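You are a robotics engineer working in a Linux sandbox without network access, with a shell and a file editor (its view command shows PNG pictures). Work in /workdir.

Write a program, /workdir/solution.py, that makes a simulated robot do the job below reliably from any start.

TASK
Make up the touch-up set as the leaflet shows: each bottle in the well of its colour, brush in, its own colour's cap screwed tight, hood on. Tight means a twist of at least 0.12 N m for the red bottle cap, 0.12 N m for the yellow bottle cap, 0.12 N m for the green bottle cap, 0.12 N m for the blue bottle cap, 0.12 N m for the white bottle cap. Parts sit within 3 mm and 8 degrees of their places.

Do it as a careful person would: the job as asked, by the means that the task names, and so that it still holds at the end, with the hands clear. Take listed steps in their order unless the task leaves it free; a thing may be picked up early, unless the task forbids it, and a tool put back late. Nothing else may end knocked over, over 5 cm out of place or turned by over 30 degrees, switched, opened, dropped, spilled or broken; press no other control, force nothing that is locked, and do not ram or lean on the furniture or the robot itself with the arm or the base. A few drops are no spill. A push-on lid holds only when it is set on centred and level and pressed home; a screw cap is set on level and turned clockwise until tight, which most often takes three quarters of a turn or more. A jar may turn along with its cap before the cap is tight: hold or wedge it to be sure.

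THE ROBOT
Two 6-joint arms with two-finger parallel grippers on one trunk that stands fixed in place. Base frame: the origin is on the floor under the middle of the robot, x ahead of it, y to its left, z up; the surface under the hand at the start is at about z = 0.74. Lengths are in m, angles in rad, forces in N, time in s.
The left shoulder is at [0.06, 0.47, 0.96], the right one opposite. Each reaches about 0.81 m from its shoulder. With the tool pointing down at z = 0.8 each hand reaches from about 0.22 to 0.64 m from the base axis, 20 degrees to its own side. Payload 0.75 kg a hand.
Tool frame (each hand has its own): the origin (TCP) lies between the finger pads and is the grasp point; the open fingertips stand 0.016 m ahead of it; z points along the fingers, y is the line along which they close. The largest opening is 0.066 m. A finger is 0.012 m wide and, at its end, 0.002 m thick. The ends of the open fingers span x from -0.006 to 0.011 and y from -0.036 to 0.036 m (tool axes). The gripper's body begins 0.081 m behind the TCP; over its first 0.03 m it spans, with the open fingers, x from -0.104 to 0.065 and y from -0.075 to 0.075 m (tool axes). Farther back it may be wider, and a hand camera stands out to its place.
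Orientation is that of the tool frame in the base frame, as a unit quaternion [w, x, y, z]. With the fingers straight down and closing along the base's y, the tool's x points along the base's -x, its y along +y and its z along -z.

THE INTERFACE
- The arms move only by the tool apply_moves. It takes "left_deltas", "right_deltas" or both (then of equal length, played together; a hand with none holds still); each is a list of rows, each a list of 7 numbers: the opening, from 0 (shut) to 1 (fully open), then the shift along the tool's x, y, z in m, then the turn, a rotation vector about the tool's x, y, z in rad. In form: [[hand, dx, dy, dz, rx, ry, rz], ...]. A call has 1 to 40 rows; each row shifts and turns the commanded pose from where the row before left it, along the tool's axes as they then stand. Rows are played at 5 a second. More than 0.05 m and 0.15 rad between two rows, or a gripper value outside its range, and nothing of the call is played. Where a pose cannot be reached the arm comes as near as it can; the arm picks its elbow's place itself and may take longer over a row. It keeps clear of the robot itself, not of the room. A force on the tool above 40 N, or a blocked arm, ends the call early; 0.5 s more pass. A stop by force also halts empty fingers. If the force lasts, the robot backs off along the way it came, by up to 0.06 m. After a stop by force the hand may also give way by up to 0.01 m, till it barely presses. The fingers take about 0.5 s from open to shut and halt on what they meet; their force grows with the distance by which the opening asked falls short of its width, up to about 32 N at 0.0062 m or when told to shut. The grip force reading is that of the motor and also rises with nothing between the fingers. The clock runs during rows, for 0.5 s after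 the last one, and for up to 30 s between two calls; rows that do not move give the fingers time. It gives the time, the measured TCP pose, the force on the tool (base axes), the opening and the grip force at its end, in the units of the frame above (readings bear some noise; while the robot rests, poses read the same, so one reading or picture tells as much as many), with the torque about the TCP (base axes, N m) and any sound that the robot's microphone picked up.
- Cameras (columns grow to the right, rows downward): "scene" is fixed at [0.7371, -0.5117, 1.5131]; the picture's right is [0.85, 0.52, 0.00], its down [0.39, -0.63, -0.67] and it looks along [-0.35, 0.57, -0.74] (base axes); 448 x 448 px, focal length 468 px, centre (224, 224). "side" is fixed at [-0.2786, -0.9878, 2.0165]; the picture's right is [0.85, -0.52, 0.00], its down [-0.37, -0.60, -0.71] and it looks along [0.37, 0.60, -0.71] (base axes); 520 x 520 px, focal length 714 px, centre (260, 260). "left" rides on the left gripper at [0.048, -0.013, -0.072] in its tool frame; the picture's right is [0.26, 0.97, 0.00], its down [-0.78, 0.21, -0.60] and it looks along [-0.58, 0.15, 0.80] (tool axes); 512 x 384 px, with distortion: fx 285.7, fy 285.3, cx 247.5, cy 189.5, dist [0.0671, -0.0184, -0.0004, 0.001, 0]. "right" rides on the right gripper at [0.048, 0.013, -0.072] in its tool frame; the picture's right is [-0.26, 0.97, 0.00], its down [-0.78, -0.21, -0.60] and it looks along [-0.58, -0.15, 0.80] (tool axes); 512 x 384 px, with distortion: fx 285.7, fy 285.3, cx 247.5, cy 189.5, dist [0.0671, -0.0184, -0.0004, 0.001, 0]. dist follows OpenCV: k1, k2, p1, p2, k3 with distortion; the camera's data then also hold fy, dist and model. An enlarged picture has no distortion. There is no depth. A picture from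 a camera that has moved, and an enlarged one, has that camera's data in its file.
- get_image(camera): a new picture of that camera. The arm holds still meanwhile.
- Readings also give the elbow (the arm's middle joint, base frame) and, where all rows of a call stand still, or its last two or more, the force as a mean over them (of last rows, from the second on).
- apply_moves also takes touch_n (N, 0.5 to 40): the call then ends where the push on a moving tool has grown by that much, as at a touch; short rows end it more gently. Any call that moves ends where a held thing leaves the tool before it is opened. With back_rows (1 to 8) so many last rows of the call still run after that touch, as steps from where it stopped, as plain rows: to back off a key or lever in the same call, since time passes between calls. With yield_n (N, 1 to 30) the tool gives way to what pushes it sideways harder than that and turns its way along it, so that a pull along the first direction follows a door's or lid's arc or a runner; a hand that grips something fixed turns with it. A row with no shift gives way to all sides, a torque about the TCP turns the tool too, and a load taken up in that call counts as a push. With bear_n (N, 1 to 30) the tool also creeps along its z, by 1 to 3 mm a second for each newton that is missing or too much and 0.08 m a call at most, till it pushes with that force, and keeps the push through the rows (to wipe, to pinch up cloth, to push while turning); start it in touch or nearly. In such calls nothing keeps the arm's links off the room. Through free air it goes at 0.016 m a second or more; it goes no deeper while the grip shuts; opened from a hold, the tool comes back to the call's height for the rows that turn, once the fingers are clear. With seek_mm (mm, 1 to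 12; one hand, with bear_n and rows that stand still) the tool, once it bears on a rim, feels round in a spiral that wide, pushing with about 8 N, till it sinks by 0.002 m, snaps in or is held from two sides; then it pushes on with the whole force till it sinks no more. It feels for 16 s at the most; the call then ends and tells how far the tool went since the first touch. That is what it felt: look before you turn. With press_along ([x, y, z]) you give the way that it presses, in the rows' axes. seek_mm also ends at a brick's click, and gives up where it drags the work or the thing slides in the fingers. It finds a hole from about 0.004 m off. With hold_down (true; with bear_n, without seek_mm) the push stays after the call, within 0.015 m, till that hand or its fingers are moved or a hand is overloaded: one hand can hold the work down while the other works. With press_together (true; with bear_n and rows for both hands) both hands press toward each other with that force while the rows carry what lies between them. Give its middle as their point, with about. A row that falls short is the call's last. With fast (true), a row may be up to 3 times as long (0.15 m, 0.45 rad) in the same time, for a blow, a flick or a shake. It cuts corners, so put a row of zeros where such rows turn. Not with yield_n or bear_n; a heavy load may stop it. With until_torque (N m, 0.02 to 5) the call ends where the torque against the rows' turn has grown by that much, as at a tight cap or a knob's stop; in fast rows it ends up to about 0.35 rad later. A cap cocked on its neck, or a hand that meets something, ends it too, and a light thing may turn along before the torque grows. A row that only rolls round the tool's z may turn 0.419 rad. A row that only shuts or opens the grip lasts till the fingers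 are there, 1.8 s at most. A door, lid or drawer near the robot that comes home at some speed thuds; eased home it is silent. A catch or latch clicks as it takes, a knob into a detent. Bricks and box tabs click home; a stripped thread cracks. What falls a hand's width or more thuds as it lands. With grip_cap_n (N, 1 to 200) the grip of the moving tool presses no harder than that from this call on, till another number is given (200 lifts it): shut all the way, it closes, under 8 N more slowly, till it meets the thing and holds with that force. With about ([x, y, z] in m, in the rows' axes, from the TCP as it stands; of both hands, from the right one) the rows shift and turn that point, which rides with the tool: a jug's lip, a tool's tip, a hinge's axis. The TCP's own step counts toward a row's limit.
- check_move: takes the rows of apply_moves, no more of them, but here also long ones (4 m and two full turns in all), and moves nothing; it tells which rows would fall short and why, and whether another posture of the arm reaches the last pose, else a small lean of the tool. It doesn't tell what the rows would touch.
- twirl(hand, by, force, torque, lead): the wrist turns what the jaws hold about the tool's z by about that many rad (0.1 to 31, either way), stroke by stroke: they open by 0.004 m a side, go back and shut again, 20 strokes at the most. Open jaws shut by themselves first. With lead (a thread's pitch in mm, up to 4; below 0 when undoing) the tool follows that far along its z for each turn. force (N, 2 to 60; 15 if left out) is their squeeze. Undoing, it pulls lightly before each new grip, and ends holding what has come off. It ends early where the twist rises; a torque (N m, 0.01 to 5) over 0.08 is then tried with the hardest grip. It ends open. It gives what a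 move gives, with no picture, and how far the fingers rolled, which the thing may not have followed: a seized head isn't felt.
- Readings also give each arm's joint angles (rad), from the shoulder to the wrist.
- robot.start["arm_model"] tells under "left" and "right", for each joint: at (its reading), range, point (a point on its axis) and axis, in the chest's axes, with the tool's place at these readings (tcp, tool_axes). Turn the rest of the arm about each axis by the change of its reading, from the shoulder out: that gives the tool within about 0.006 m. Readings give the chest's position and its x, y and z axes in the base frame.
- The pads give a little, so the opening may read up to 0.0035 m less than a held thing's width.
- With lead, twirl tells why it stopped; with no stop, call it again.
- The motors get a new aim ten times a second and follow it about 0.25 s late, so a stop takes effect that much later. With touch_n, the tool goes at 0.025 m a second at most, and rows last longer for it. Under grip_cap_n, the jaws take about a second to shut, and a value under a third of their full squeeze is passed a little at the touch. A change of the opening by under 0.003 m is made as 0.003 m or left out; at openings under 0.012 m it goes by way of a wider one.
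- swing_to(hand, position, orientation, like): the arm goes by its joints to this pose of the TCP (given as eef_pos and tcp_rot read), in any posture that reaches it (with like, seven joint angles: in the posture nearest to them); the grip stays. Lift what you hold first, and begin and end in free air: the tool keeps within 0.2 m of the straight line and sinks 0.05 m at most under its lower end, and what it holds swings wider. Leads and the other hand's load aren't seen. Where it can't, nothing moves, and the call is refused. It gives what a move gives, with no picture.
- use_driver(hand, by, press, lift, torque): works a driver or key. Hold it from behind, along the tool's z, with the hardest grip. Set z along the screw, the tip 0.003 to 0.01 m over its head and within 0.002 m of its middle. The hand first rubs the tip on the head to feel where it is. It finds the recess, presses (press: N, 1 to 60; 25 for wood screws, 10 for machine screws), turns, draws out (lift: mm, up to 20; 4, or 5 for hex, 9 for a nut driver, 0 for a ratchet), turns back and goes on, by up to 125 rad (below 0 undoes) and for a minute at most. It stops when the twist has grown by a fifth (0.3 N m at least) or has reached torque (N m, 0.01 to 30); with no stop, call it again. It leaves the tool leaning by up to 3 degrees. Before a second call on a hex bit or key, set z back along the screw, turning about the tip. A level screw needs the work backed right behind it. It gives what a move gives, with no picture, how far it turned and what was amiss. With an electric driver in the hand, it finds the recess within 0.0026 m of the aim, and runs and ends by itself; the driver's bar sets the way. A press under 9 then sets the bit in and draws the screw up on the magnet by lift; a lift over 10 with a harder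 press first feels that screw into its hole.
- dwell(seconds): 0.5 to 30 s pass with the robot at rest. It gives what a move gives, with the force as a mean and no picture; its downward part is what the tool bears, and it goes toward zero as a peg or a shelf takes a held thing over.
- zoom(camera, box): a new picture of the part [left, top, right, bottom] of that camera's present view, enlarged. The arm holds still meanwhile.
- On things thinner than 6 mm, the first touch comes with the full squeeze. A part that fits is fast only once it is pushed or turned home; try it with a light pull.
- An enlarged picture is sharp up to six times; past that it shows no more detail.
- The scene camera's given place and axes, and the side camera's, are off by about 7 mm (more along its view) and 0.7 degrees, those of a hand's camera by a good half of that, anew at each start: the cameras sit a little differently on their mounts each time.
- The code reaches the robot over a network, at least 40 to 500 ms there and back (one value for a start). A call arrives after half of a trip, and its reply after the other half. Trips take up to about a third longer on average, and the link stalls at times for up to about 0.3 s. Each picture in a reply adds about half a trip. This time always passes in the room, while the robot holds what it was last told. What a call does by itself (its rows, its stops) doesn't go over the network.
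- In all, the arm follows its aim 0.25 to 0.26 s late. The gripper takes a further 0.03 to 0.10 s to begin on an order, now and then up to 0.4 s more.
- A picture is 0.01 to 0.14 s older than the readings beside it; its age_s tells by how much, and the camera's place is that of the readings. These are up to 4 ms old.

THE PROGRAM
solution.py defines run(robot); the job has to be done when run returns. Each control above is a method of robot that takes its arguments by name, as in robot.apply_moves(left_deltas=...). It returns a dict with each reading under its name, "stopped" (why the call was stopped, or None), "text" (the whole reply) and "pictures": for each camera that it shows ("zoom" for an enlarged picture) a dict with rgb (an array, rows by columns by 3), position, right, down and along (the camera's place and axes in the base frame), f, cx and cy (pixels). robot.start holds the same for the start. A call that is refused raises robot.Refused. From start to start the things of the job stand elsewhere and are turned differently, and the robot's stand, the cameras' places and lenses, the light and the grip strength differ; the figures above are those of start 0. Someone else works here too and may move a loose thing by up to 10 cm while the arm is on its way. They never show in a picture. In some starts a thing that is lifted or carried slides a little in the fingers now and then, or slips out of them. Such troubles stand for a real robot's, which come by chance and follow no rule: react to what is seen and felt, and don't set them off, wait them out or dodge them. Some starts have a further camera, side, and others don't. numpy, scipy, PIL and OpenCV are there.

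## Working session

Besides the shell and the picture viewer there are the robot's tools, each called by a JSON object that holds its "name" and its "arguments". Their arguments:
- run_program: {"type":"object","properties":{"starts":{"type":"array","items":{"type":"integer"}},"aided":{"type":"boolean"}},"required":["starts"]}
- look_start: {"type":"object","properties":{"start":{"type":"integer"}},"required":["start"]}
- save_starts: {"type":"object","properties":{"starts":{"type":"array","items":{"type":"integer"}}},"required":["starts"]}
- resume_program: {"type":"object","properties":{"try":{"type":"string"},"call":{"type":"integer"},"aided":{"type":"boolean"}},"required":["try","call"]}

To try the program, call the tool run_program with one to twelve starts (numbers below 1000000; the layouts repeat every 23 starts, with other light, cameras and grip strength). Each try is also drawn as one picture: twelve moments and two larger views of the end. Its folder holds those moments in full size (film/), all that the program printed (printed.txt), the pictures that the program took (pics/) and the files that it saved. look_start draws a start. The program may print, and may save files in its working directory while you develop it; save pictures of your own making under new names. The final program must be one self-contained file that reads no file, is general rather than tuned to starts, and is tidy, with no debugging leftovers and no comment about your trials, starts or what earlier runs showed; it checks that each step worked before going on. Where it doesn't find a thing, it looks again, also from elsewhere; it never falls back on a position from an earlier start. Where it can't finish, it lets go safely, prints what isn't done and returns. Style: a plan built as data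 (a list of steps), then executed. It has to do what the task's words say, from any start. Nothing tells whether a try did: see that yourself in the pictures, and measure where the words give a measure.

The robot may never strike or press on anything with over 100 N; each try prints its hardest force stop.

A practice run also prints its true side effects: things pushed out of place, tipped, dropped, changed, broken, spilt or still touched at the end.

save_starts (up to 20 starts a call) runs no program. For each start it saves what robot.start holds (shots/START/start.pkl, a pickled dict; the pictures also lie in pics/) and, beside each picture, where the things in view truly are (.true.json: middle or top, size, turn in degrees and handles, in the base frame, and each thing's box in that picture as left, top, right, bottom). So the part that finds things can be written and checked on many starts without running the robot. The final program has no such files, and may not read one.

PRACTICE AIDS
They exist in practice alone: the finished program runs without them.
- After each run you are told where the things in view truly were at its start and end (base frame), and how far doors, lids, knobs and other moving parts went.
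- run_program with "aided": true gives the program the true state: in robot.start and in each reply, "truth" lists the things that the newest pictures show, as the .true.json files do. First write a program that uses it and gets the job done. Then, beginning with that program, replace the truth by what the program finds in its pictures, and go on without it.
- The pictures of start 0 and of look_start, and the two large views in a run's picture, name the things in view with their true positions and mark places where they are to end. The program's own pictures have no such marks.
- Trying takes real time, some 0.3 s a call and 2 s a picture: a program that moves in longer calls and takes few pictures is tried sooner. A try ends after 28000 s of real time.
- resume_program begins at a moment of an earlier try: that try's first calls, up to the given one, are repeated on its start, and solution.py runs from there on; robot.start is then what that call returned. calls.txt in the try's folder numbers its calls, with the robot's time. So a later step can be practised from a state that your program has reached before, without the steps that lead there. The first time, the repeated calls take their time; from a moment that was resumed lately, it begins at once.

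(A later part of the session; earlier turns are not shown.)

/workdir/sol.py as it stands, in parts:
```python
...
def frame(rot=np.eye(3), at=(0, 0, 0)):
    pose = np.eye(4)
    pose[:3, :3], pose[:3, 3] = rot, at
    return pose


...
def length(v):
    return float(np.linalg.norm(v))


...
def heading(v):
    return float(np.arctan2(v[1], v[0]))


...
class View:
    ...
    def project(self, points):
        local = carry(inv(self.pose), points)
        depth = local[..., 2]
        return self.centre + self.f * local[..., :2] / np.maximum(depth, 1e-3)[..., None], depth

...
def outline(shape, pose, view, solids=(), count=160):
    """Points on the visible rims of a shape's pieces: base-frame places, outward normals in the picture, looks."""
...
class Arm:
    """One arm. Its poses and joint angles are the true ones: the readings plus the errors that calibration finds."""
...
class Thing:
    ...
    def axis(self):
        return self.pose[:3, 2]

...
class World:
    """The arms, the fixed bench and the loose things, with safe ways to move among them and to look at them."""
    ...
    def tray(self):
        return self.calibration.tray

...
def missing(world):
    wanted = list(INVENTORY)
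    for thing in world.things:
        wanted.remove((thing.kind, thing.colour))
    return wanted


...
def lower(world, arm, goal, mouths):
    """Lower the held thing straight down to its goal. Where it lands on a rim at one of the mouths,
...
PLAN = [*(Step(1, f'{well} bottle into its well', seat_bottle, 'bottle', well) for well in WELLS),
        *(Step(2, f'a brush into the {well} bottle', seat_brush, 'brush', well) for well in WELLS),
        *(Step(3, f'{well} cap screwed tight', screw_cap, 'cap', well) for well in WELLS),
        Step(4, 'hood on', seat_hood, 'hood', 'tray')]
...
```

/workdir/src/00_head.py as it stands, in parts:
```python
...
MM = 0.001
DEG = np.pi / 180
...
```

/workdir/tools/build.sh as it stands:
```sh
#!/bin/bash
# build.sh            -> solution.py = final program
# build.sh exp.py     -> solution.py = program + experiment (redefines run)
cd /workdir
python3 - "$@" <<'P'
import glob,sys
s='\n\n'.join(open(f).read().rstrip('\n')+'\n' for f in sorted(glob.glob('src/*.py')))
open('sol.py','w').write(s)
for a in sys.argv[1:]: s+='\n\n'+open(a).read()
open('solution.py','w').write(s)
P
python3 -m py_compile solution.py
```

```bash
cd /workdir && cat src/90_job.py src/62_finding.py
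```

```text
# ---------------------------------------------------------------- the steps of the job

SEATS = {'bottle': 10, 'brush': 23.7, 'cap': 42, 'hood': 31}        # heights of the middles over the tray's top, mm
# For each kind: how far over its seat it is let go, and the heights over that at which it might land on a rim (m).
DROPS = {'bottle': (0, [0.0185]), 'brush': (0.002, [0.040]), 'cap': (0.005, [0.017, 0.005]), 'hood': (0, [0.075, 0.0185])}
FEELERS = np.array([(0, 0), (0, 0), (1.5, 0), (-1.5, 0), (0, 1.5), (0, -1.5), (2, 2), (-2, -2), (2, -2), (-2, 2)]) * MM
THREAD_PITCH = 2.4 * MM


def seat_of(world, kind, well):
    """Where a thing belongs. A bottle's label, on its -y side, faces the robot."""
    y = 0 if kind == 'hood' else (COLOURS.index(well) - 2) * WELL_PITCH
    seat = world.tray @ frame(turn(Z * -np.pi / 2 * (kind == 'bottle')), np.array([0, y, SEATS[kind]]) * MM)
    if kind in ('brush', 'cap'):
        seat[:2, 3] = world.at_well('bottle', well).at[:2]
    return seat


def lower(world, arm, goal, mouths):
    """Lower the held thing straight down to its goal. Where it lands on a rim at one of the mouths,
    it is lifted and tried again a little to one side."""
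    thing = arm.held

    def miss():
        return (arm.pose @ thing.in_hand)[:3, 3] - goal[:3, 3]

    def go(height, aside, **options):
        arm.slide(shift((*aside, height)) @ goal @ inv(thing.in_hand), 0.008, **options)
        TRACE('lower', None, (), f'h {height / MM:.0f} aside {(aside / MM).round(1)} miss {((miss() - Z * height) / MM).round(1)} F {arm.force}')

    trim = np.zeros(2)
    for feeler in FEELERS:
        for mouth in [mouth for mouth in mouths if mouth - 0.003 < miss()[2]] + [0]:
            if mouth and miss()[2] > mouth + 0.01:
                go(mouth + 0.005, trim + feeler)
                trim -= 0.4 * (miss()[:2] - feeler)
            depth = max(mouth - 0.008, -0.0015)
            if miss()[2] > depth + 0.0025:
                go(depth, trim + feeler, force=-0.5 * Z)
            if miss()[2] > max(mouth - 0.003, 0.003) and (arm.force[2] > 6 or miss()[2] > depth + 0.007):
                break
        else:
            return
        go(max(miss()[2], mouth) + 0.013, trim + feeler)
        sight_load(world, arm)
    raise Trouble(f'the {thing.name} would not go in')


def is_seated(world, thing, well, views):
    """Whether the views show a thing at rest in its seat, or a cap on its way there."""
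    play = DROPS['cap'][0] * (thing.kind == 'cap')
    seat = seat_of(world, thing.kind, well)
    for height in {play, 0}:
        thing.pose = raised(seat, height)
        if views and locate(world, thing, views, 3) and length(gap(raised(seat, height), thing.pose)[:3]) < 3.5 * MM:
            bottle = world.at_well('bottle', well)
            return thing.kind != 'brush' or not any(mouth_shows(view, bottle.pose, [], 28.5, 7.5) > 1 for view in views)
    return False


def bring(world, thing, well):
    """Fetch a thing, lower it into its seat, let go and look whether it is there."""
    above, mouths = DROPS[thing.kind]
    make_way(world, thing, seat_of(world, thing.kind, well))
    arm, end = fetch(world, thing, raised(seat_of(world, thing.kind, well), above))
    world.travel(arm, raised(end, mouths[0] + 0.025) @ inv(thing.in_hand))
    sight_load(world, arm)
    world.calibration.settle()
    world.sight_tray(world.look(arm))
    end[:3, 3] = seat_of(world, thing.kind, well)[:3, 3] + Z * above
    lower(world, arm, end, mouths)
    release(world, arm)
    if not (is_seated(world, thing, well, [look_at(world, arm, thing)]) or is_seated(world, thing, well, world.close_views(end[:3, 3], 45))):
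        raise Trouble(f'the {thing.name} is not in its place')
    thing.home = well


def the(world, kind, colour):
    for thing in world.things:
        if (thing.kind, thing.colour) == (kind, colour):
            return thing
    raise Trouble(f'found no {colour} {kind}')


def seat_bottle(world, well):
    bottle = the(world, 'bottle', well)
    for _ in range(4):
        if not bottle.home or bottle.pose[0, 1] < 0.9:
            bring(world, bottle, well)
        if not bottle.oriented:
            orient(world, bottle, [])
        if bottle.pose[0, 1] > 0.9:
            return
    raise Trouble(f'the label of the {bottle.name} is not at the front')


def seat_brush(world, well):
    if not world.at_well('brush', well):
        brushes, seat = [thing for thing in world.loose() if thing.kind == 'brush'], seat_of(world, 'brush', well)
        if not brushes:
            raise Trouble('found no brush')
        bring(world, min(brushes, key=lambda brush: effort(world, brush, seat)), well)


def screw_cap(world, well):
    """Set a cap on and turn it, stroke by stroke, till two strokes in a row are stopped by its twist."""
    cap = the(world, 'cap', well)
    if not cap.home:
        bring(world, cap, well)
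    arm, grips = plan_strokes(world, cap)
    world.use(arm)
    arm.opening = CAP_WIDTH + 2 * SPARE
    world.travel(arm, cap.pose @ grips[0] @ BACK_OFF)
    locate(world, cap, [look_at(world, arm, cap)], 3)
    TRACE('strokes', None, (), f'{arm.side} {len(grips)} tilt {np.arccos(-grips[0][2, 2]) / DEG:.0f}')
    arm.slide(cap.pose @ grips[0])
    lead = np.array([shift(-Z * THREAD_PITCH * k * STROKE_STEP / (2 * np.pi)) for k in range(len(grips))])
    lowest, turned, stalled = seat_of(world, 'cap', well)[2, 3], 0.0, False
    while turned < 8 * np.pi:
        arm.grip(0)
        if abs(arm.width - CAP_WIDTH + 0.0015) > 0.002:
            raise Trouble(f'lost the grip on the {cap.name}')
        before = heading(arm.pose[:3, 1])
        stopped = arm.follow(arm.joints_at(lead @ cap.pose @ grips)[1:], force=-0.5 * Z, until_torque=0.2 if stalled else 0.14)
        stroke = wrap(before - heading(arm.pose[:3, 1]) - 2.5) + 2.5
        TRACE('stroke', None, (), f'{stroke / DEG:.0f} total {(turned + stroke) / DEG:.0f} w {arm.width / MM:.1f} T {arm.torque} F {arm.force} off {((arm.pose @ inv(grips[min(int(round(stroke / STROKE_STEP)), len(grips) - 1)]))[:3, 3] - cap.at).round(4) / MM}')
        arm.grip(CAP_WIDTH + 2 * SPARE)
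        turned += stroke
        twisted = stopped is not None and 'torque' in stopped
        cap.pose = raised(cap.pose, max(-THREAD_PITCH * stroke / (2 * np.pi), lowest - cap.at[2]))
        if twisted and stalled and stroke < 30 * DEG:
            arm.slide(arm.pose @ BACK_OFF)
            return
        stalled = twisted
        arm.follow(arm.joints_at(cap.pose @ grips[:max(int(stroke / STROKE_STEP), 1)][::-1]))
    raise Trouble(f'the {cap.name} would not tighten')


def seat_hood(world, well):
    hood = the(world, 'hood', 'dark')
    if not hood.home:
        bring(world, hood, well)


def inspect(world, well):
    """Look what stands at a well, or over the tray, and put the world's list right."""
    kinds = ('hood',) if well == 'tray' else ('bottle', 'cap', 'brush')
    views = world.close_views(carry(seat_of(world, kinds[0], well), Z * 0.03), 55)
    for kind in kinds:
        if kind == 'brush' and world.at_well('cap', well):
            break
        thing = world.at_well(kind, well) or Thing(kind, {'hood': 'dark', 'brush': 'white'}.get(kind, well), np.eye(4), home=well)
        world.things = [other for other in world.things if other is not thing]
        if (kind == kinds[0] or world.at_well('bottle', well)) and is_seated(world, thing, well, views):
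            world.things.append(thing)


def recover(world, well):
    """After a step has gone wrong: empty the hands and see afresh where everything is."""
    for arm in world.arms.values():
        free_hand(world, arm)
    world.things, world.unexplored = [thing for thing in world.things if thing.home], [ALL_THINGS]
    inspect(world, well)
    survey(world)


# ---------------------------------------------------------------- the plan

@dataclass(frozen=True)
class Step:
    stage: int                  # as the leaflet orders them
    words: str
    action: object
    kind: str
    well: str


WELLS = ('green', 'blue', 'yellow', 'white', 'red')     # from the middle outward
PLAN = [*(Step(1, f'{well} bottle into its well', seat_bottle, 'bottle', well) for well in WELLS),
        *(Step(2, f'a brush into the {well} bottle', seat_brush, 'brush', well) for well in WELLS),
        *(Step(3, f'{well} cap screwed tight', screw_cap, 'cap', well) for well in WELLS),
        Step(4, 'hood on', seat_hood, 'hood', 'tray')]
TRIES = 5


def next_step(done, failures):
    """The step to take now: of the earliest stage, the one that has failed least, if all that goes under it is done."""
    ready = [step for step in PLAN if step not in done and failures[step] < TRIES
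             and all(other in done for other in PLAN if other.stage < step.stage and step.well in (other.well, 'tray'))]
    return min(ready, key=lambda step: (step.stage, failures[step]), default=None)


def carry_out(world, done):
    setbacks, failures = (Trouble, world.robot.Refused), collections.Counter()
    while step := next_step(done, failures):
        TRACE('step', None, (), step.words)
        try:
            step.action(world, step.well)
            done.add(step)
        except setbacks as setback:
            print(f'{step.words}: {setback}')
            TRACE('TROUBLE', None, (), f'{step.words}: {setback}')
            failures[step] += 1
            for _ in range(3):
                with contextlib.suppress(*setbacks):
                    recover(world, step.well)
                    break
            done -= {other for other in done if not world.at_well(other.kind, other.well)}


def run(robot):
    world, done = World(robot), set()
    try:
        set_up(world)
        survey(world)
        carry_out(world, done)
    except (Trouble, robot.Refused) as setback:
        print(f'Had to stop: {setback}')
    for arm in world.arms.values():
        with contextlib.suppress(Trouble, robot.Refused):
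            free_hand(world, arm)
            world.park(arm)
    left = [step.words for step in PLAN if step not in done]
    print('Not done: ' + '; '.join(left) if left else 'All done.')
# ---------------------------------------------------------------- finding things by their colours

LOOK_NAMES = COLOURS + ('dark',)
UNKNOWN = 255
GRID = 5 * MM
SURE = 0.7                      # the merit of a match that needs no closer look

# Points within each kind, and the look that they have where it isn't the thing's own colour.
PROBES = {'bottle': [(corners((-12, 0, 12), (-12, 0, 12), (-25, -12, 2, 15)), None), (ring(6, 24, 4), 'white')],
          'cap': [(np.vstack([ring(10.5, z, 8) for z in (-11, 0, 11)]), None)],
          'brush': [(np.vstack([ring(5.5, 17, 5), ring(5.5, 25, 5), corners((0,), (0,), np.arange(-13, 12, 4))]), None),
                    (corners((0,), (0,), np.arange(-24, -16, 1.3)), 'dark')],
          'hood': [(corners((-4.5, 4.5), (-22, -11, 0, 11, 22), (35, 46)), None)]}
# Points just outside each kind.
SHELLS = {'bottle': np.vstack([corners((-21, 21), (-10, 10), (-18, 12)), corners((-10, 10), (-21, 21), (-18, 12))]),
          'cap': np.vstack([ring(19, -7, 6), ring(19, 9, 6), ring(6, 20, 2), ring(6, -20, 2)]),
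          'brush': np.vstack([ring(13, 21, 6), ring(8, -4, 4), ring(3, 33, 2)]),
          'hood': np.vstack([corners((-14, 14), (-18, 0, 18), (44,)), corners((0,), (-33, 33), (40, 46)), corners((0,), (-15, 15), (57,))])}
CORES = {'bottle': -5, 'cap': 0, 'brush': 21, 'hood': 40.5}       # the height of each kind's thickest part on its axis, mm
CORE_SIZES = {'bottle': 15, 'cap': 12, 'brush': 6.5, 'hood': 7}    # and its radius
# The ways in which each kind rests on a level top: the lean of its axis (degrees), and the height of its middle (mm).
STANCES = {'bottle': ((0, 28.5), (90, 15)), 'cap': ((0, 13.5), (90, 13)), 'brush': ((90, 8), (180, 27)), 'hood': ((0, 49.5), (90, 28))}


def ramp(values, low, high):
    return np.clip((values - low) / (high - low), 0, 1)


def backdrop(tone, ground):
    """The tones of a ground round each pixel, leaving out what stands on it."""
    size = ground.shape[::-1]
    small, known = (cv2.resize(np.float32(image), (size[0] // 8, size[1] // 8), interpolation=cv2.INTER_AREA) for image in (tone, ground))
    known = known > 0.95
    if not known.any():
        return np.full_like(tone, np.nan)
    mean = usual = np.median(small[known], 0)
    for _ in range(3):
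        weight = np.float32(known / (1 + (((small - mean) / (0.3, 0.08, 0.08)) ** 2).sum(-1)) ** 2)[..., None]
        mean = (cv2.GaussianBlur(small * weight, (0, 0), 5) + 1e-4 * usual) / (cv2.GaussianBlur(weight, (0, 0), 5)[..., None] + 1e-4)
    return cv2.resize(mean, size)


def classify(view, tray):
    """How much each pixel has each of the looks, in per cent; UNKNOWN where the bench itself might have that look."""
    tone = tones(view.rgb)
    light, redness, yellowness = np.moveaxis(tone, -1, 0)
    hidden, leaflet, case = view.cover(view.screens, 4), view.cover([(LEAFLET, tray)]), view.cover([(piece, tray) for piece in TRAY], 2)
    board, table, free = view.cover([(BOARD, tray)], -1), view.cover([(TABLE, tray)], -3), ~(hidden | leaflet | case)
    wood, grey = backdrop(tone, board & free), backdrop(tone, table & ~board & free)
    clipped = view.rgb.max(-1) > 248
    warmth = np.maximum(wood[..., 1] + wood[..., 2], 0.3 * ~clipped)
    on_wood = ramp((redness + yellowness) / np.where(warmth > 0.06, warmth, np.nan), 0.8, 0.45)
    on_wood *= ramp(light - wood[..., 0] - 0.35 * case, -0.6, -0.35)
    headroom = np.minimum(tones(np.full(3, 255.0))[0] - grey[..., 0], 0.25)
    on_grey = ramp((light - grey[..., 0]) / np.where(headroom > 0.06, headroom, np.nan), 0.15, 0.8)
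    plain = ramp(np.hypot(redness, yellowness), 0.3, 0.2)
    looks = np.stack([plain * np.where(board, on_wood, np.where(table, on_grey, np.nan)),
                      ramp(yellowness, -0.15, -0.3), ramp(np.minimum(-redness, yellowness), 0.03, 0.18),
                      ramp(yellowness - 0.5 * redness, 0.27, 0.42) * ramp(redness, -0.12, -0.04), ramp(redness, 0.3, 0.5),
                      plain * ramp(light - np.where(table & ~board & free, grey[..., 0], wood[..., 0]), -0.2, -0.5)], -1)
    strips = view.cover([(piece, tray) for piece in TRAY if piece.facing is not None], 2)
    looks[(view.rgb[..., :2].min(-1) > 243) & (looks[..., 3] < 0.5), 3] = np.nan
    looks[hidden] = looks[leaflet | strips, :-1] = looks[case, -1] = np.nan
    return np.nan_to_num(looks * 100, nan=UNKNOWN).astype(np.uint8)


class Evidence:
    """What a set of views tells of the looks of points in space."""

    def __init__(self, world, views):
        self.views, self.tray = views, world.tray
        self.looks = [classify(view, world.tray) for view in views]
        self.depths = [view.depths([(piece, world.tray) for piece in BENCH if piece.planes is not None]) for view in views]
        for thing in world.things:
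            self.explain(thing)
        axes = np.meshgrid(np.arange(-0.235, 0.16, GRID), np.arange(-0.5, 0.53, GRID), np.arange(-0.038, 0.085, GRID), indexing='ij')
        self.grid = carry(world.tray, np.stack(axes, -1))
        self.filled = self(self.grid)

    def explain(self, thing):
        """Count the pixels on a thing that has been found for no other."""
        for view, looks in zip(self.views, self.looks):
            if thing.kind == 'hood':
                looks[view.cover(thing.solids(), 2), LOOK_NAMES.index('white')] = UNKNOWN
            looks[view.cover([solid for solid in thing.solids() if solid[0].look], 2)] = UNKNOWN

    def near(self, point):
        """The same, of only the views that show what lies round a point."""
        part = copy.copy(self)
        keep = [k for k, view in enumerate(self.views) if view.sees(point + corners(*[(-25, 25)] * 3)).any()]
        part.views, part.looks, part.depths = ([column[k] for k in keep] for column in (self.views, self.looks, self.depths))
        return part

    def __call__(self, points):
        """For each point and look, the share of the views in which it has that look; less where few show it."""
        flat = points.reshape(-1, 3)
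        total, count = np.zeros((2, len(flat), len(LOOK_NAMES)), np.float32)
        for view, looks, depths in zip(self.views, self.looks, self.depths):
            pixels, depth = view.project(flat)
            seen = np.flatnonzero(view.inside(pixels))
            columns, rows = (pixels[seen] + 0.5).astype(int).T
            values, depth = looks[rows, columns], depth[seen]
            sharpness = np.minimum(view.f * MM / np.maximum(depth, 0.02), 1) ** 2 * (depth < depths[rows, columns] + MM)
            weight = np.float32(sharpness)[:, None] * (values != UNKNOWN)
            total[seen] += weight * values
            count[seen] += weight
        return (total / (count + 0.15) / 100).reshape(*points.shape[:-1], -1)

    def score(self, kind, colour, poses):
        """How well a thing of this kind and colour would match the views in each pose (0 to 1).
        Glare and labels look white, so that counts in part for any colour."""
        points = np.vstack([points for points, _ in PROBES[kind]] + [SHELLS[kind]])
        looks = np.array([LOOK_NAMES.index(look or colour) for points, look in PROBES[kind] for _ in points])
        shares = self(points @ poses[:, :3, :3].transpose(0, 2, 1) + poses[:, None, :3, 3])
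        inner = shares[:, np.arange(len(looks)), looks] * (1 + shares[:, :len(looks), 0] * (looks > 0))
        return np.minimum(inner, 1).mean(1) - 0.5 * shares[:, len(looks):, looks[0]].mean(1)

    def cores(self, kind, colour):
        """Points at which the thickest part of such a thing may lie, the likeliest first."""
        look, size = LOOK_NAMES.index(colour), CORE_SIZES[kind]
        full = ndimage.gaussian_filter(self.filled[..., look], 0.55 * size * MM / GRID, mode='constant')
        peaks = self.grid[(full == ndimage.maximum_filter(full, 3)) & (full > 0.12)]
        inner, outer = (self(peaks[:, None] + points)[..., look].mean(1)
                        for points in (corners(*[(-0.5 * size, 0.5 * size)] * 3), ring(1.9 * size + 2, 0, 8)))
        heights = np.array([height + np.cos(lean * DEG) * CORES[kind] for lean, height in STANCES[kind]]) * MM
        aloft = abs((peaks[:, 2] - ground_under(self.tray, peaks))[:, None] - heights).min(1)
        rank = inner - 0.7 * outer - 0.3 * ramp(aloft, 0.008, 0.025)
        cores = []
        for k in np.argsort(-rank):
            if inner[k] > 0.15 and len(cores) < 12 and all(length(peaks[k] - core) > 0.015 for core in cores):
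                cores.append(peaks[k])
        return cores


def ground_under(tray, points):
    return np.where(BOARD.distance(carry(inv(tray), points) * (1, 1, 0) + BOARD.middle * Z) < 0, BOARD_Z, TABLE_Z)


def rest_poses(tray, kind, core):
    """Poses in which a thing would rest on the board or the table with its core over this point."""
    rots = [(yaw[:3, :3] @ turn(Y * lean * DEG), height) for lean, height in STANCES[kind] for yaw in YAWS[::3 if lean == 90 else 5]]
    return np.array([frame(rot, (*(core - rot[:, 2] * CORES[kind] * MM)[:2], ground_under(tray, core) + height * MM)) for rot, height in rots])


def spread_about(thing, point, shifts, turns, axes=np.eye(3)):
    """The spread of a thing that may shift, and turn about a point on its axis (mm)."""
    lever = np.eye(6)
    lever[:3, 3:] = np.cross(thing[:3, 2] * point * MM, np.eye(3)).T
    return lever @ spread_of(shifts, turns, axes) @ lever.T


def climb(evidence, kind, colour, poses, freedom):
    """Better each pose's match by ever narrower random nudges. Returns those that end apart, best first, with their scores."""
    dice, count = np.random.default_rng(0), len(poses)
    for size in (1, 0.8, 0.6, 0.45, 0.3, 0.2):
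        trials = np.repeat(poses, 20, 0)
        deltas = dice.normal(size=(len(trials), 6)) * freedom * size * np.repeat((0.6 * CORE_SIZES[kind] * MM, 20 * DEG), 3)
        deltas[::20] = 0
        core = trials[:, :3, 2] * CORES[kind] * MM
        trials[:, :3, :3] = Rotation.from_rotvec(deltas[:, 3:]).as_matrix() @ trials[:, :3, :3]
        trials[:, :3, 3] += deltas[:, :3] + core - trials[:, :3, 2] * CORES[kind] * MM
        scores = evidence.score(kind, colour, trials).reshape(count, -1)
        poses, scores = trials[scores.argmax(1) + 20 * np.arange(count)], scores.max(1)
    kept = []
    for k in np.argsort(-scores):
        if all(poses[k, :3, 2] @ pose[:3, 2] < 0.95 or length(gap(pose, poses[k])[:3]) > 0.006 for pose, _ in kept):
            kept.append((poses[k], scores[k]))
    return kept


def best_views(views, thing, solids, most=5):
    """The views that show a thing largest."""
    points = carry(thing.pose, PROBES[thing.kind][0][0])
    worth = np.array([view.sees(points, solids).mean() * min(view.f * MM / length(view.eye - thing.at), 2) for view in views])
    return [views[k] for k in np.argsort(-worth)[:most] if worth[k] > 0.25]


def matches(world, evidence, kind, colour, cores, resting):
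    """Things that match the views with their cores near these points, resting level or anyhow, each with its merit (0 to 1)."""
    guesses, solids = [], world.solids(opaque=True)
    rocks = kind == 'brush'
    for core in cores:
        part = evidence.near(core)
        if resting:
            poses, freedom = rest_poses(world.tray, kind, core), (1, 1, 0.3 * rocks, 0.4 * rocks, 0.4 * rocks, 1)
        else:
            poses = np.array([frame(rot, core - rot[:, 2] * CORES[kind] * MM) for rot in Rotation.random(300, random_state=0).as_matrix()])
            poses, freedom = poses[np.argsort(-part.score(kind, colour, poses))[:12]], 1
        guesses += [(score, pose, part) for pose, score in climb(part, kind, colour, poses, freedom)[:4]]
    for score, pose, part in sorted(guesses, key=lambda guess: -guess[0])[:6]:
        if score > 0.2:
            thing = Thing(kind, colour, pose)
            sizes = (2.5, 8) if not resting or rocks else ((3, 3, 1), (1, 1, 10))
            fit = fit_shape(thing.shape, pose, best_views(part.views, thing, solids), spread_about(pose, CORES[kind], *sizes), solids)
            thing.pose = fit.pose
            yield thing, 0.5 * part.score(kind, colour, fit.pose[None])[0] + 0.6 * fit.support * min(fit.count / 40, 1)


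def find(world, evidence, kind, colour):
    """The best match for a thing, if there is a passable one, and its merit."""
    cores = evidence.cores(kind, colour)
    best, most, log = None, 0.45, []
    for some, resting in ((cores[:2], True), (cores[2:], True), (cores[:4], False)):
        for thing, merit in matches(world, evidence, kind, colour, some, resting):
            merit -= 0.07 * (not resting)
            log.append(merit)
            if merit > most:
                best, most = thing, merit
            if most > 0.76:
                break
        if most > SURE:
            break
    TRACE('find', None, (), f'{colour} {kind} {most:.2f} of ' + ' '.join(f'{m:.2f}' for m in log))
    return best, most


INVENTORY = ([('bottle', colour) for colour in COLOURS[1:]] + [('cap', colour) for colour in COLOURS[1:]]
             + [('hood', 'dark'), ('bottle', 'white'), ('cap', 'white')] + [('brush', 'white')] * len(COLOURS))


def missing(world):
    wanted = list(INVENTORY)
    for thing in world.things:
        wanted.remove((thing.kind, thing.colour))
    return wanted


def find_things(world, views):
    """Look through the views for each thing whose place isn't known. Returns those found, each with its merit."""
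    evidence, found = Evidence(world, views), []
    for kind, colour in missing(world):
        thing, merit = find(world, evidence, kind, colour)
        if thing:
            world.things.append(thing)
            evidence.explain(thing)
            found.append((thing, merit))
    return found
```

```bash
cd /workdir && cp tools/trace.py tools/trace_old.py && cat > tools/trace.py <<'E'
# ---- development tracing (appended to experiments only)
import os, pickle, time, sys, traceback
np.set_printoptions(precision=4,suppress=True,linewidth=200)
os.makedirs('tr',exist_ok=True); os.makedirs('ck',exist_ok=True); _log=open('log.txt','w',buffering=1); _n=[0]; _t=[0,0]; _truth={'last':[],'by':{}}; _G={}
def LOG(*a): print('[%d %.0fs cpu%.0f]'%(_t[1],_t[0],time.process_time()),*a,file=_log)
def tpose(t):
    return frame(Rotation.from_euler('ZX',[t['yaw'],t['tilt']],degrees=True).as_matrix(),t['centre'])
def tkind(t):
    n=t['name']; return 'bottle' if 'touch-up bottle' in n else 'cap' if 'cap' in n else 'brush' if 'brush' in n else 'hood' if 'hood' in n else None
def told(thing,pool=None,at=None):
    at=thing.at if at is None else at
    ts=[t for t in (pool or _truth['last']) if tkind(t)==thing.kind and (thing.kind in('brush','hood') or thing.colour in t['name']) and 'centre' in t]
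    if not ts: return 'untold'
    t=min(ts,key=lambda t:length(np.array(t['centre'])-at))
    return 'true-est %s yaw %.0f tilt %.0f'%(((np.array(t['centre'])-at)/MM).round(1),t['yaw'],t['tilt'])
def TRACE(tag,view=None,items=(),text=''):
    if isinstance(view,World):
        LOG(tag,'tray',(view.tray[:3,3]/MM).round(1),round(heading(view.tray[:3,0])/DEG,2),'missing',missing(view))
        for t in view.things: LOG('   ',t.name,t.home,(t.at/MM).round(),'axis',t.axis.round(2),told(t,_truth.get('fixed')))
        return
    if tag=='step':
        f=sys._getframe(1).f_locals
        save((f['world'],f['done']),'ck/%04d'%_t[1])
    if tag in('locate','load') and items:
        th=sys._getframe(1).f_locals['thing']; text+=' | '+told(th,None,items[0][1][:3,3])
    if view is None: return LOG(tag,text)
    _n[0]+=1; im=np.clip(view.rgb,0,255).astype(np.uint8)[:,:,::-1].copy()
    for k,(shape,pose) in enumerate(items):
        P,N,L=outline(shape,pose,view,(),200)
        for u in view.project(P)[0]: cv2.circle(im,tuple((u*16).astype(int)),8,((255,0,255),(0,255,0),(0,0,255))[min(k,2)],-1,cv2.LINE_AA,4)
    t='%d %s %s'%(_n[0],tag,text); cv2.putText(im,t,(3,14),0,.45,(0,0,0),3); cv2.putText(im,t,(3,14),0,.45,(0,255,255),1)
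    cv2.imwrite('tr/%04d.jpg'%_n[0],im,[1,85]); LOG('pic',t)
_tl=open('truth.pkl','wb')
class Spy:
    def __init__(s,r): s.r=r; s.start=r.start; s.Refused=r.Refused; s.see(r.start,'start',{})
    def see(s,out,name,kw):
        _t[0]=out.get('t',_t[0])
        if 'truth' in out and out.get('pictures'):
            _truth['last']=out['truth']; pickle.dump((_t[1],_t[0],out['truth']),_tl); _tl.flush()
            if name=='start': _truth['fixed']=list(out['truth'])
            elif kw.get('camera') in('scene','side'):
                for t in out['truth']:
                    if tkind(t) in('bottle','cap','hood'): _truth['fixed']=[o for o in _truth['fixed'] if o['name']!=t['name']]
                    _truth['fixed'].append(t)
    def __getattr__(s,name):
        def f(**kw):
            try: out=getattr(s.r,name)(**kw)
            except s.Refused as e: _t[1]+=1; LOG('REFUSED',name,e); raise
            _t[1]+=1; s.see(out,name,kw)
            if out.get('stopped') and 'torque' not in out['stopped']: LOG('STOPPED',name,out['stopped'])
            if out.get('sound') or 'sound' in out.get('text','').lower(): LOG('SOUND',[l for l in out['text'].split('\n') if 'sound' in l.lower()])
            return out
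        return f
def fmt(d): return np.r_[d[:3]/MM,d[3:]/DEG].round(1)
_rec=open('plays.pkl','wb'); _play=Arm.play
def play(s,aims,**o):
    a0,r0=s.aim,s.reading; out=_play(s,aims,**o)
    pickle.dump(dict(k='play',n=_t[1],t=_t[0],side=s.side,aim0=a0,r0=r0,aims=np.array(aims),r=s.reading,F=s.force,T=s.torque,o=o,w=s.width,held=s.held and s.held.kind,stop=out,habit=s.habit.copy(),fn=[sys._getframe(i).f_code.co_name for i in (1,2,3)]),_rec); _rec.flush(); return out
Arm.play=play
def save(obj,name):
    class P(pickle.Pickler):
        def persistent_id(s,o):
            if isinstance(o,Spy): return 'ROBOT'
            if isinstance(o,Step): return 'STEP%d'%PLAN.index(o)
            if isinstance(o,type) and globals().get(o.__name__) is o and o.__module__==World.__module__: return o.__name__
    with open(name+'.pkl','wb') as f: P(f,2).dump((obj,_t[1],_G['start']))
def load(path,robot):
    robot=Spy(robot)
    class U(pickle.Unpickler):
        def persistent_load(s,i): return robot if i=='ROBOT' else PLAN[int(i[4:])] if i.startswith('STEP') else globals()[i]
    obj,_t[1],start=U(open(path,'rb')).load(); robot.start=_G['start']=start
    return obj
def guarded(f,*a):
    try: return f(*a)
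    except Exception:
        LOG('CRASH',traceback.format_exc()); print('CRASH',traceback.format_exc()[-300:])
    finally: LOG('END')
_run=run
def run(robot):
    _G['start']={'pictures':{k:{**p,'rgb':p['rgb'][:,:,:1]*0} for k,p in robot.start['pictures'].items()}}
    guarded(_run,Spy(robot))
E
tools/build.sh tools/trace.py && echo ok
```

```text
ok
```

{"name": "run_program", "arguments": {"starts": [18,0,5,6], "aided": true}}

```text
start 18: the program ran to its end; ended at 1394 s after 696 calls; force stops 0; side effects: none; picture: runs/022_start18/film.png
truly, at the start (base frame, m): red touch-up bottle middle [0.355, 0.191, 0.78], turned -169.0 degrees; brush insert middle [0.369, 0.261, 0.76], turned -35.0 degrees; yellow touch-up bottle middle [0.307, 0.26, 0.78], turned 165.0 degrees; brush insert middle [0.304, 0.095, 0.76], turned 57.0 degrees; green touch-up bottle middle [0.347, 0.001, 0.78], turned 99.0 degrees; brush insert middle [0.502, -0.177, 0.76], turned -109.0 degrees; blue touch-up bottle middle [0.527, 0.371, 0.78], turned 172.0 degrees; brush insert middle [0.579, 0.218, 0.76], turned 99.0 degrees; white touch-up bottle middle [0.512, 0.299, 0.78], turned 70.0 degrees; brush insert middle [0.56, -0.217, 0.76], turned -131.0 degrees; clear hood middle [0.57, 0.03, 0.801], turned -90.0 degrees; red bottle cap middle [0.378, -0.137, 0.765], turned -7.0 degrees; yellow bottle cap middle [0.421, -0.254, 0.765], turned -90.0 degrees; green bottle cap middle [0.409, -0.325, 0.765], turned 75.0 degrees; blue bottle cap middle [0.555, -0.311, 0.765], turned 114.0 degrees; white bottle cap middle [0.469, -0.32, 0.765], turned -178.0 degrees
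truly, at the end (base frame, m): red touch-up bottle middle [0.486, 0.131, 0.792], turned -90.0 degrees; brush insert middle [0.484, -0.018, 0.806], turned 91.0 degrees; yellow touch-up bottle middle [0.486, 0.08, 0.792], turned -90.0 degrees; brush insert middle [0.485, -0.069, 0.806], turned 149.0 degrees; green touch-up bottle middle [0.486, 0.031, 0.792], turned -90.0 degrees; brush insert middle [0.486, 0.032, 0.806], turned 124.0 degrees; blue touch-up bottle middle [0.485, -0.019, 0.792], turned -89.0 degrees; brush insert middle [0.488, 0.132, 0.806], turned 15.0 degrees; white touch-up bottle middle [0.485, -0.069, 0.792], turned -90.0 degrees; brush insert middle [0.487, 0.08, 0.806], turned 127.0 degrees; clear hood middle [0.485, 0.031, 0.813], turned -90.0 degrees; red bottle cap middle [0.486, 0.131, 0.824], turned -71.0 degrees; yellow bottle cap middle [0.486, 0.08, 0.824], turned -69.0 degrees; green bottle cap middle [0.486, 0.031, 0.824], turned -33.0 degrees; blue bottle cap middle [0.485, -0.019, 0.824], turned 71.0 degrees; white bottle cap middle [0.485, -0.069, 0.824], turned 148.0 degrees
red cap screwed tight: the red cap would not go in
All done.

start 0: the program ran to its end; ended at 1680 s after 930 calls; force stops 0; side effects: none; picture: runs/022_start0/film.png
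truly, at the start (base frame, m): red touch-up bottle middle [0.308, 0.19, 0.78], turned 20.0 degrees; brush insert middle [0.365, -0.026, 0.76], turned 1.0 degrees; yellow touch-up bottle middle [0.501, 0.388, 0.78], turned -88.0 degrees; brush insert middle [0.38, 0.222, 0.76], turned 52.0 degrees; green touch-up bottle middle [0.529, 0.274, 0.78], turned 52.0 degrees; brush insert middle [0.305, -0.103, 0.76], turned -63.0 degrees; blue touch-up bottle middle [0.41, 0.274, 0.78], turned -131.0 degrees; brush insert middle [0.352, -0.06, 0.76], turned -4.0 degrees; white touch-up bottle middle [0.405, 0.167, 0.78], turned 46.0 degrees; brush insert middle [0.514, -0.288, 0.76], turned -89.0 degrees; clear hood middle [0.57, 0.03, 0.801], turned -90.0 degrees; red bottle cap middle [0.492, -0.2, 0.765], turned -3.0 degrees; yellow bottle cap middle [0.33, 0.065, 0.765], turned -80.0 degrees; green bottle cap middle [0.385, -0.354, 0.753], turned -12.0 degrees; blue bottle cap middle [0.557, -0.258, 0.765], turned 135.0 degrees; white bottle cap middle [0.343, -0.275, 0.765], turned 76.0 degrees
truly, at the end (base frame, m): red touch-up bottle middle [0.486, 0.13, 0.792], turned -90.0 degrees; brush insert middle [0.367, -0.043, 0.76], turned 1.0 degrees; yellow touch-up bottle middle [0.486, 0.08, 0.792], turned -91.0 degrees; brush insert middle [0.485, -0.071, 0.806], turned 34.0 degrees; green touch-up bottle middle [0.487, 0.03, 0.792], turned -90.0 degrees; brush insert middle [0.485, 0.08, 0.806], turned 87.0 degrees; blue touch-up bottle middle [0.486, -0.02, 0.792], turned -91.0 degrees; brush insert middle [0.486, -0.021, 0.806], turned 63.0 degrees; white touch-up bottle middle [0.486, -0.071, 0.792], turned -91.0 degrees; brush insert middle [0.486,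 0.03, 0.806], turned 122.0 degrees; clear hood middle [0.57, 0.03, 0.801], turned -90.0 degrees; red bottle cap middle [0.492, -0.2, 0.765], turned -3.0 degrees; yellow bottle cap middle [0.486, 0.08, 0.824], turned 148.0 degrees; green bottle cap middle [0.487, 0.03, 0.824], turned 64.0 degrees; blue bottle cap middle [0.486, -0.02, 0.824], turned 79.0 degrees; white bottle cap middle [0.486, -0.071, 0.824], turned 91.0 degrees
green bottle into its well: the left arm stopped on its way: stopped in row 6 (left hand): the held thing left the tool; the commanded pose is now the measured one
a brush into the blue bottle: the brush is not in its place
a brush into the red bottle: no grip gets the brush to its place
a brush into the red bottle: no grip gets the brush to its place
a brush into the red bottle: no grip gets the brush to its place
a brush into the red bottle: no grip gets the brush to its place
a brush into the red bottle: no grip gets the brush to its place
Not done: a brush into the red bottle; red cap screwed tight; hood on

start 5: the program ran to its end; ended at 1943 s after 991 calls; force stops 0; side effects: none; picture: runs/022_start5/film.png
truly, at the start (base frame, m): red touch-up bottle middle [0.547, 0.44, 0.78], turned 33.0 degrees; brush insert middle [0.457, 0.095, 0.76], turned 119.0 degrees; yellow touch-up bottle middle [0.563, 0.313, 0.78], turned -3.0 degrees; brush insert middle [0.379, 0.031, 0.76], turned 149.0 degrees; green touch-up bottle middle [0.379, 0.485, 0.78], turned 119.0 degrees; brush insert middle [0.613, 0.383, 0.76], turned 43.0 degrees; blue touch-up bottle middle [0.351, 0.129, 0.78], turned -68.0 degrees; brush insert middle [0.371, 0.181, 0.76], turned 130.0 degrees; white touch-up bottle middle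 [0.391, 0.299, 0.78], turned 58.0 degrees; brush insert middle [0.614, -0.108, 0.76], turned 89.0 degrees; clear hood middle [0.62, 0.13, 0.801], turned -90.0 degrees; red bottle cap middle [0.457, -0.263, 0.753], turned -180.0 degrees; yellow bottle cap middle [0.36, -0.026, 0.765], turned 38.0 degrees; green bottle cap middle [0.453, -0.039, 0.765], turned 154.0 degrees; blue bottle cap middle [0.536, -0.258, 0.753], turned 0.0 degrees; white bottle cap middle [0.406, -0.155, 0.765], turned 30.0 degrees
truly, at the end (base frame, m): red touch-up bottle middle [0.535, 0.23, 0.794], turned -90.0 degrees; brush insert middle [0.533, 0.231, 0.807], turned 41.0 degrees; yellow touch-up bottle middle [0.535, 0.18, 0.794], turned -90.0 degrees; brush insert middle [0.533, 0.181, 0.807], turned 87.0 degrees; green touch-up bottle middle [0.535, 0.131, 0.794], turned -90.0 degrees; brush insert middle [0.534, 0.13, 0.807], turned 57.0 degrees; blue touch-up bottle middle [0.535, 0.08, 0.794], turned -90.0 degrees; brush insert middle [0.534, 0.081, 0.807], turned 75.0 degrees; white touch-up bottle middle [0.535, 0.03, 0.794], turned -90.0 degrees; brush insert middle [0.534, 0.029, 0.807], turned 31.0 degrees; clear hood middle [0.52, 0.124, 0.829], turned -89.0 degrees; red bottle cap middle [0.532, 0.23, 0.825], turned 9.0 degrees; yellow bottle cap middle [0.532, 0.18, 0.825], turned -2.0 degrees; green bottle cap middle [0.532, 0.131, 0.825], turned 120.0 degrees; blue bottle cap middle [0.532, 0.08, 0.825], turned 24.0 degrees; white bottle cap middle [0.532, 0.03, 0.825], turned -97.0 degrees
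yellow cap screwed tight: the yellow cap is not where it was
hood on: out of reach
hood on: no grip gets the hood to its place
hood on: no grip gets the hood to its place
hood on: no grip gets the hood to its place
hood on: no grip gets the hood to its place
Not done: hood on

start 6: the program ran to its end; ended at 1680 s after 1018 calls; force stops 0; side effects: none; picture: runs/022_start6/film.png
truly, at the start (base frame, m): red touch-up bottle middle [0.482, 0.292, 0.78], turned 69.0 degrees; brush insert middle [0.486, -0.116, 0.76], turned -98.0 degrees; yellow touch-up bottle middle [0.688, 0.23, 0.78], turned 163.0 degrees; brush insert middle [0.367, 0.268, 0.767], turned -128.0 degrees; green touch-up bottle middle [0.642, 0.308, 0.78], turned -4.0 degrees; brush insert middle [0.5, 0.153, 0.76], turned 73.0 degrees; blue touch-up bottle middle [0.421, 0.369, 0.78], turned -21.0 degrees; brush insert middle [0.521, -0.301, 0.76], turned 32.0 degrees; white touch-up bottle middle [0.577, 0.371, 0.78], turned -84.0 degrees; brush insert middle [0.602, -0.213, 0.76], turned -35.0 degrees; clear hood middle [0.67, 0.03, 0.801], turned -90.0 degrees; red bottle cap middle [0.478, -0.184, 0.765], turned 8.0 degrees; yellow bottle cap middle [0.427, -0.117, 0.765], turned 47.0 degrees; green bottle cap middle [0.617, -0.146, 0.765], turned 144.0 degrees; blue bottle cap middle [0.431, 0.042, 0.765], turned -24.0 degrees; white bottle cap middle [0.566, -0.326, 0.765], turned -45.0 degrees
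truly, at the end (base frame, m): red touch-up bottle middle [0.586, 0.131, 0.792], turned -90.0 degrees; brush insert middle [0.583, -0.019, 0.806], turned -179.0 degrees; yellow touch-up bottle middle [0.585, 0.081, 0.792], turned -89.0 degrees; brush insert middle [0.586, 0.131, 0.806], turned -52.0 degrees; green touch-up bottle middle [0.585, 0.031, 0.792], turned -90.0 degrees; brush insert middle [0.584, -0.069, 0.806], turned 156.0 degrees; blue touch-up bottle middle [0.584, -0.019, 0.792], turned -90.0 degrees; brush insert middle [0.586, 0.081, 0.806], turned -7.0 degrees; white touch-up bottle middle [0.584, -0.069, 0.792], turned -90.0 degrees; brush insert middle [0.584, 0.03, 0.806], turned 122.0 degrees; clear hood middle [0.585, 0.031, 0.813], turned -90.0 degrees; red bottle cap middle [0.586, 0.131, 0.824], turned -17.0 degrees; yellow bottle cap middle [0.585, 0.081, 0.824], turned 6.0 degrees; green bottle cap middle [0.585, 0.031, 0.824], turned 49.0 degrees; blue bottle cap middle [0.584, -0.019, 0.824], turned -68.0 degrees; white bottle cap middle [0.584, -0.069, 0.824], turned -39.0 degrees
red cap screwed tight: the red cap would not go in
hood on: the hood would not go in
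All done.
```

```bash
cd /workdir; for s in 18 0 5 6; do echo == $s; grep -E "TROUBLE|STOPPED|SOUND|CRASH|REFUSED|END|survey|set aside|draw out" runs/022_start$s/log.txt | cut -c1-220; done
```

```text
== 18
[89 156s cpu24] survey tray [481.1  32.3 782. ] -0.0 missing []
[214 423s cpu102] draw out [-13. -22.   0.] -1.3 2.0
[552 1121s cpu152] TROUBLE red cap screwed tight: the red cap would not go in
[617 1225s cpu166] survey tray [482.1  32.2 782. ] -0.16 missing []
[696 1394s cpu171] END
== 0
[63 86s cpu21] survey tray [487.6  23.  782. ] -0.54 missing []
[70 111s cpu22] STOPPED apply_moves stopped in row 6 (left hand): the held thing left the tool; the commanded pose is now the measured one
[70 111s cpu22] TROUBLE green bottle into its well: the left arm stopped on its way: stopped in row 6 (left hand): the held thing left the tool; the commanded pose is now the measured one
[131 206s cpu43] survey tray [487.6  22.9 782. ] -0.54 missing []
[255 454s cpu96] draw out [-10.  -6.   0.] 2.2 2.5
[274 490s cpu98] TROUBLE a brush into the blue bottle: the brush is not in its place
[333 588s cpu121] survey tray [486.6  22.3 782. ] -0.47 missing []
[389 716s cpu155] TROUBLE a brush into the red bottle: no grip gets the brush to its place
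[447 809s cpu167] survey tray [486.7  22.5 782. ] -0.49 missing []
[447 809s cpu168] TROUBLE a brush into the red bottle: no grip gets the brush to its place
[503 902s cpu182] survey tray [486.8  22.3 782. ] -0.52 missing []
[503 902s cpu182] TROUBLE a brush into the red bottle: no grip gets the brush to its place
[559 995s cpu193] survey tray [486.7  22.4 782. ] -0.55 missing []
[559 995s cpu194] TROUBLE a brush into the red bottle: no grip gets the brush to its place
[615 1090s cpu208] survey tray [486.7  22.4 782. ] -0.55 missing []
[615 1090s cpu208] TROUBLE a brush into the red bottle: no grip gets the brush to its place
[671 1183s cpu226] survey tray [486.7  22.5 782. ] -0.55 missing []
[930 1680s cpu234] END
== 5
[79 132s cpu30] survey tray [533.  127.2 782. ] -0.43 missing []
[298 613s cpu205] draw out [10.  6.  0.] -1.2 -0.5
[474 912s cpu211] TROUBLE yellow cap screwed tight: the yellow cap is not where it was
[529 992s cpu223] survey tray [533.7 127.1 782. ] -0.82 missing []
[705 1360s cpu230] TROUBLE hood on: out of reach
[706 1361s cpu230] draw out [45.  0.  0.] -6.2 -1.4
[772 1492s cpu274] survey tray [533.7 127.3 782. ] -0.65 missing []
[772 1492s cpu274] TROUBLE hood on: no grip gets the hood to its place
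[828 1609s cpu303] survey tray [533.9 127.3 782. ] -0.56 missing []
[828 1609s cpu304] TROUBLE hood on: no grip gets the hood to its place
[878 1699s cpu321] survey tray [534.  127.3 782. ] -0.5 missing []
[878 1699s cpu322] TROUBLE hood on: no grip gets the hood to its place
[934 1811s cpu353] survey tray [534.1 127.3 782. ] -0.47 missing []
[934 1811s cpu354] TROUBLE hood on: no grip gets the hood to its place
[990 1928s cpu389] survey tray [534.2 127.3 782. ] -0.44 missing []
[991 1943s cpu389] END
== 6
[96 153s cpu29] survey tray [586.2  22.6 782. ] -0.77 missing []
[749 1263s cpu131] TROUBLE red cap screwed tight: the red cap would not go in
[814 1354s cpu144] survey tray [587.2  23.  782. ] -0.91 missing []
[928 1534s cpu148] TROUBLE hood on: the hood would not go in
[994 1635s cpu160] survey tray [586.6  23.  782. ] -1.14 missing []
[1018 1680s cpu162] END
```

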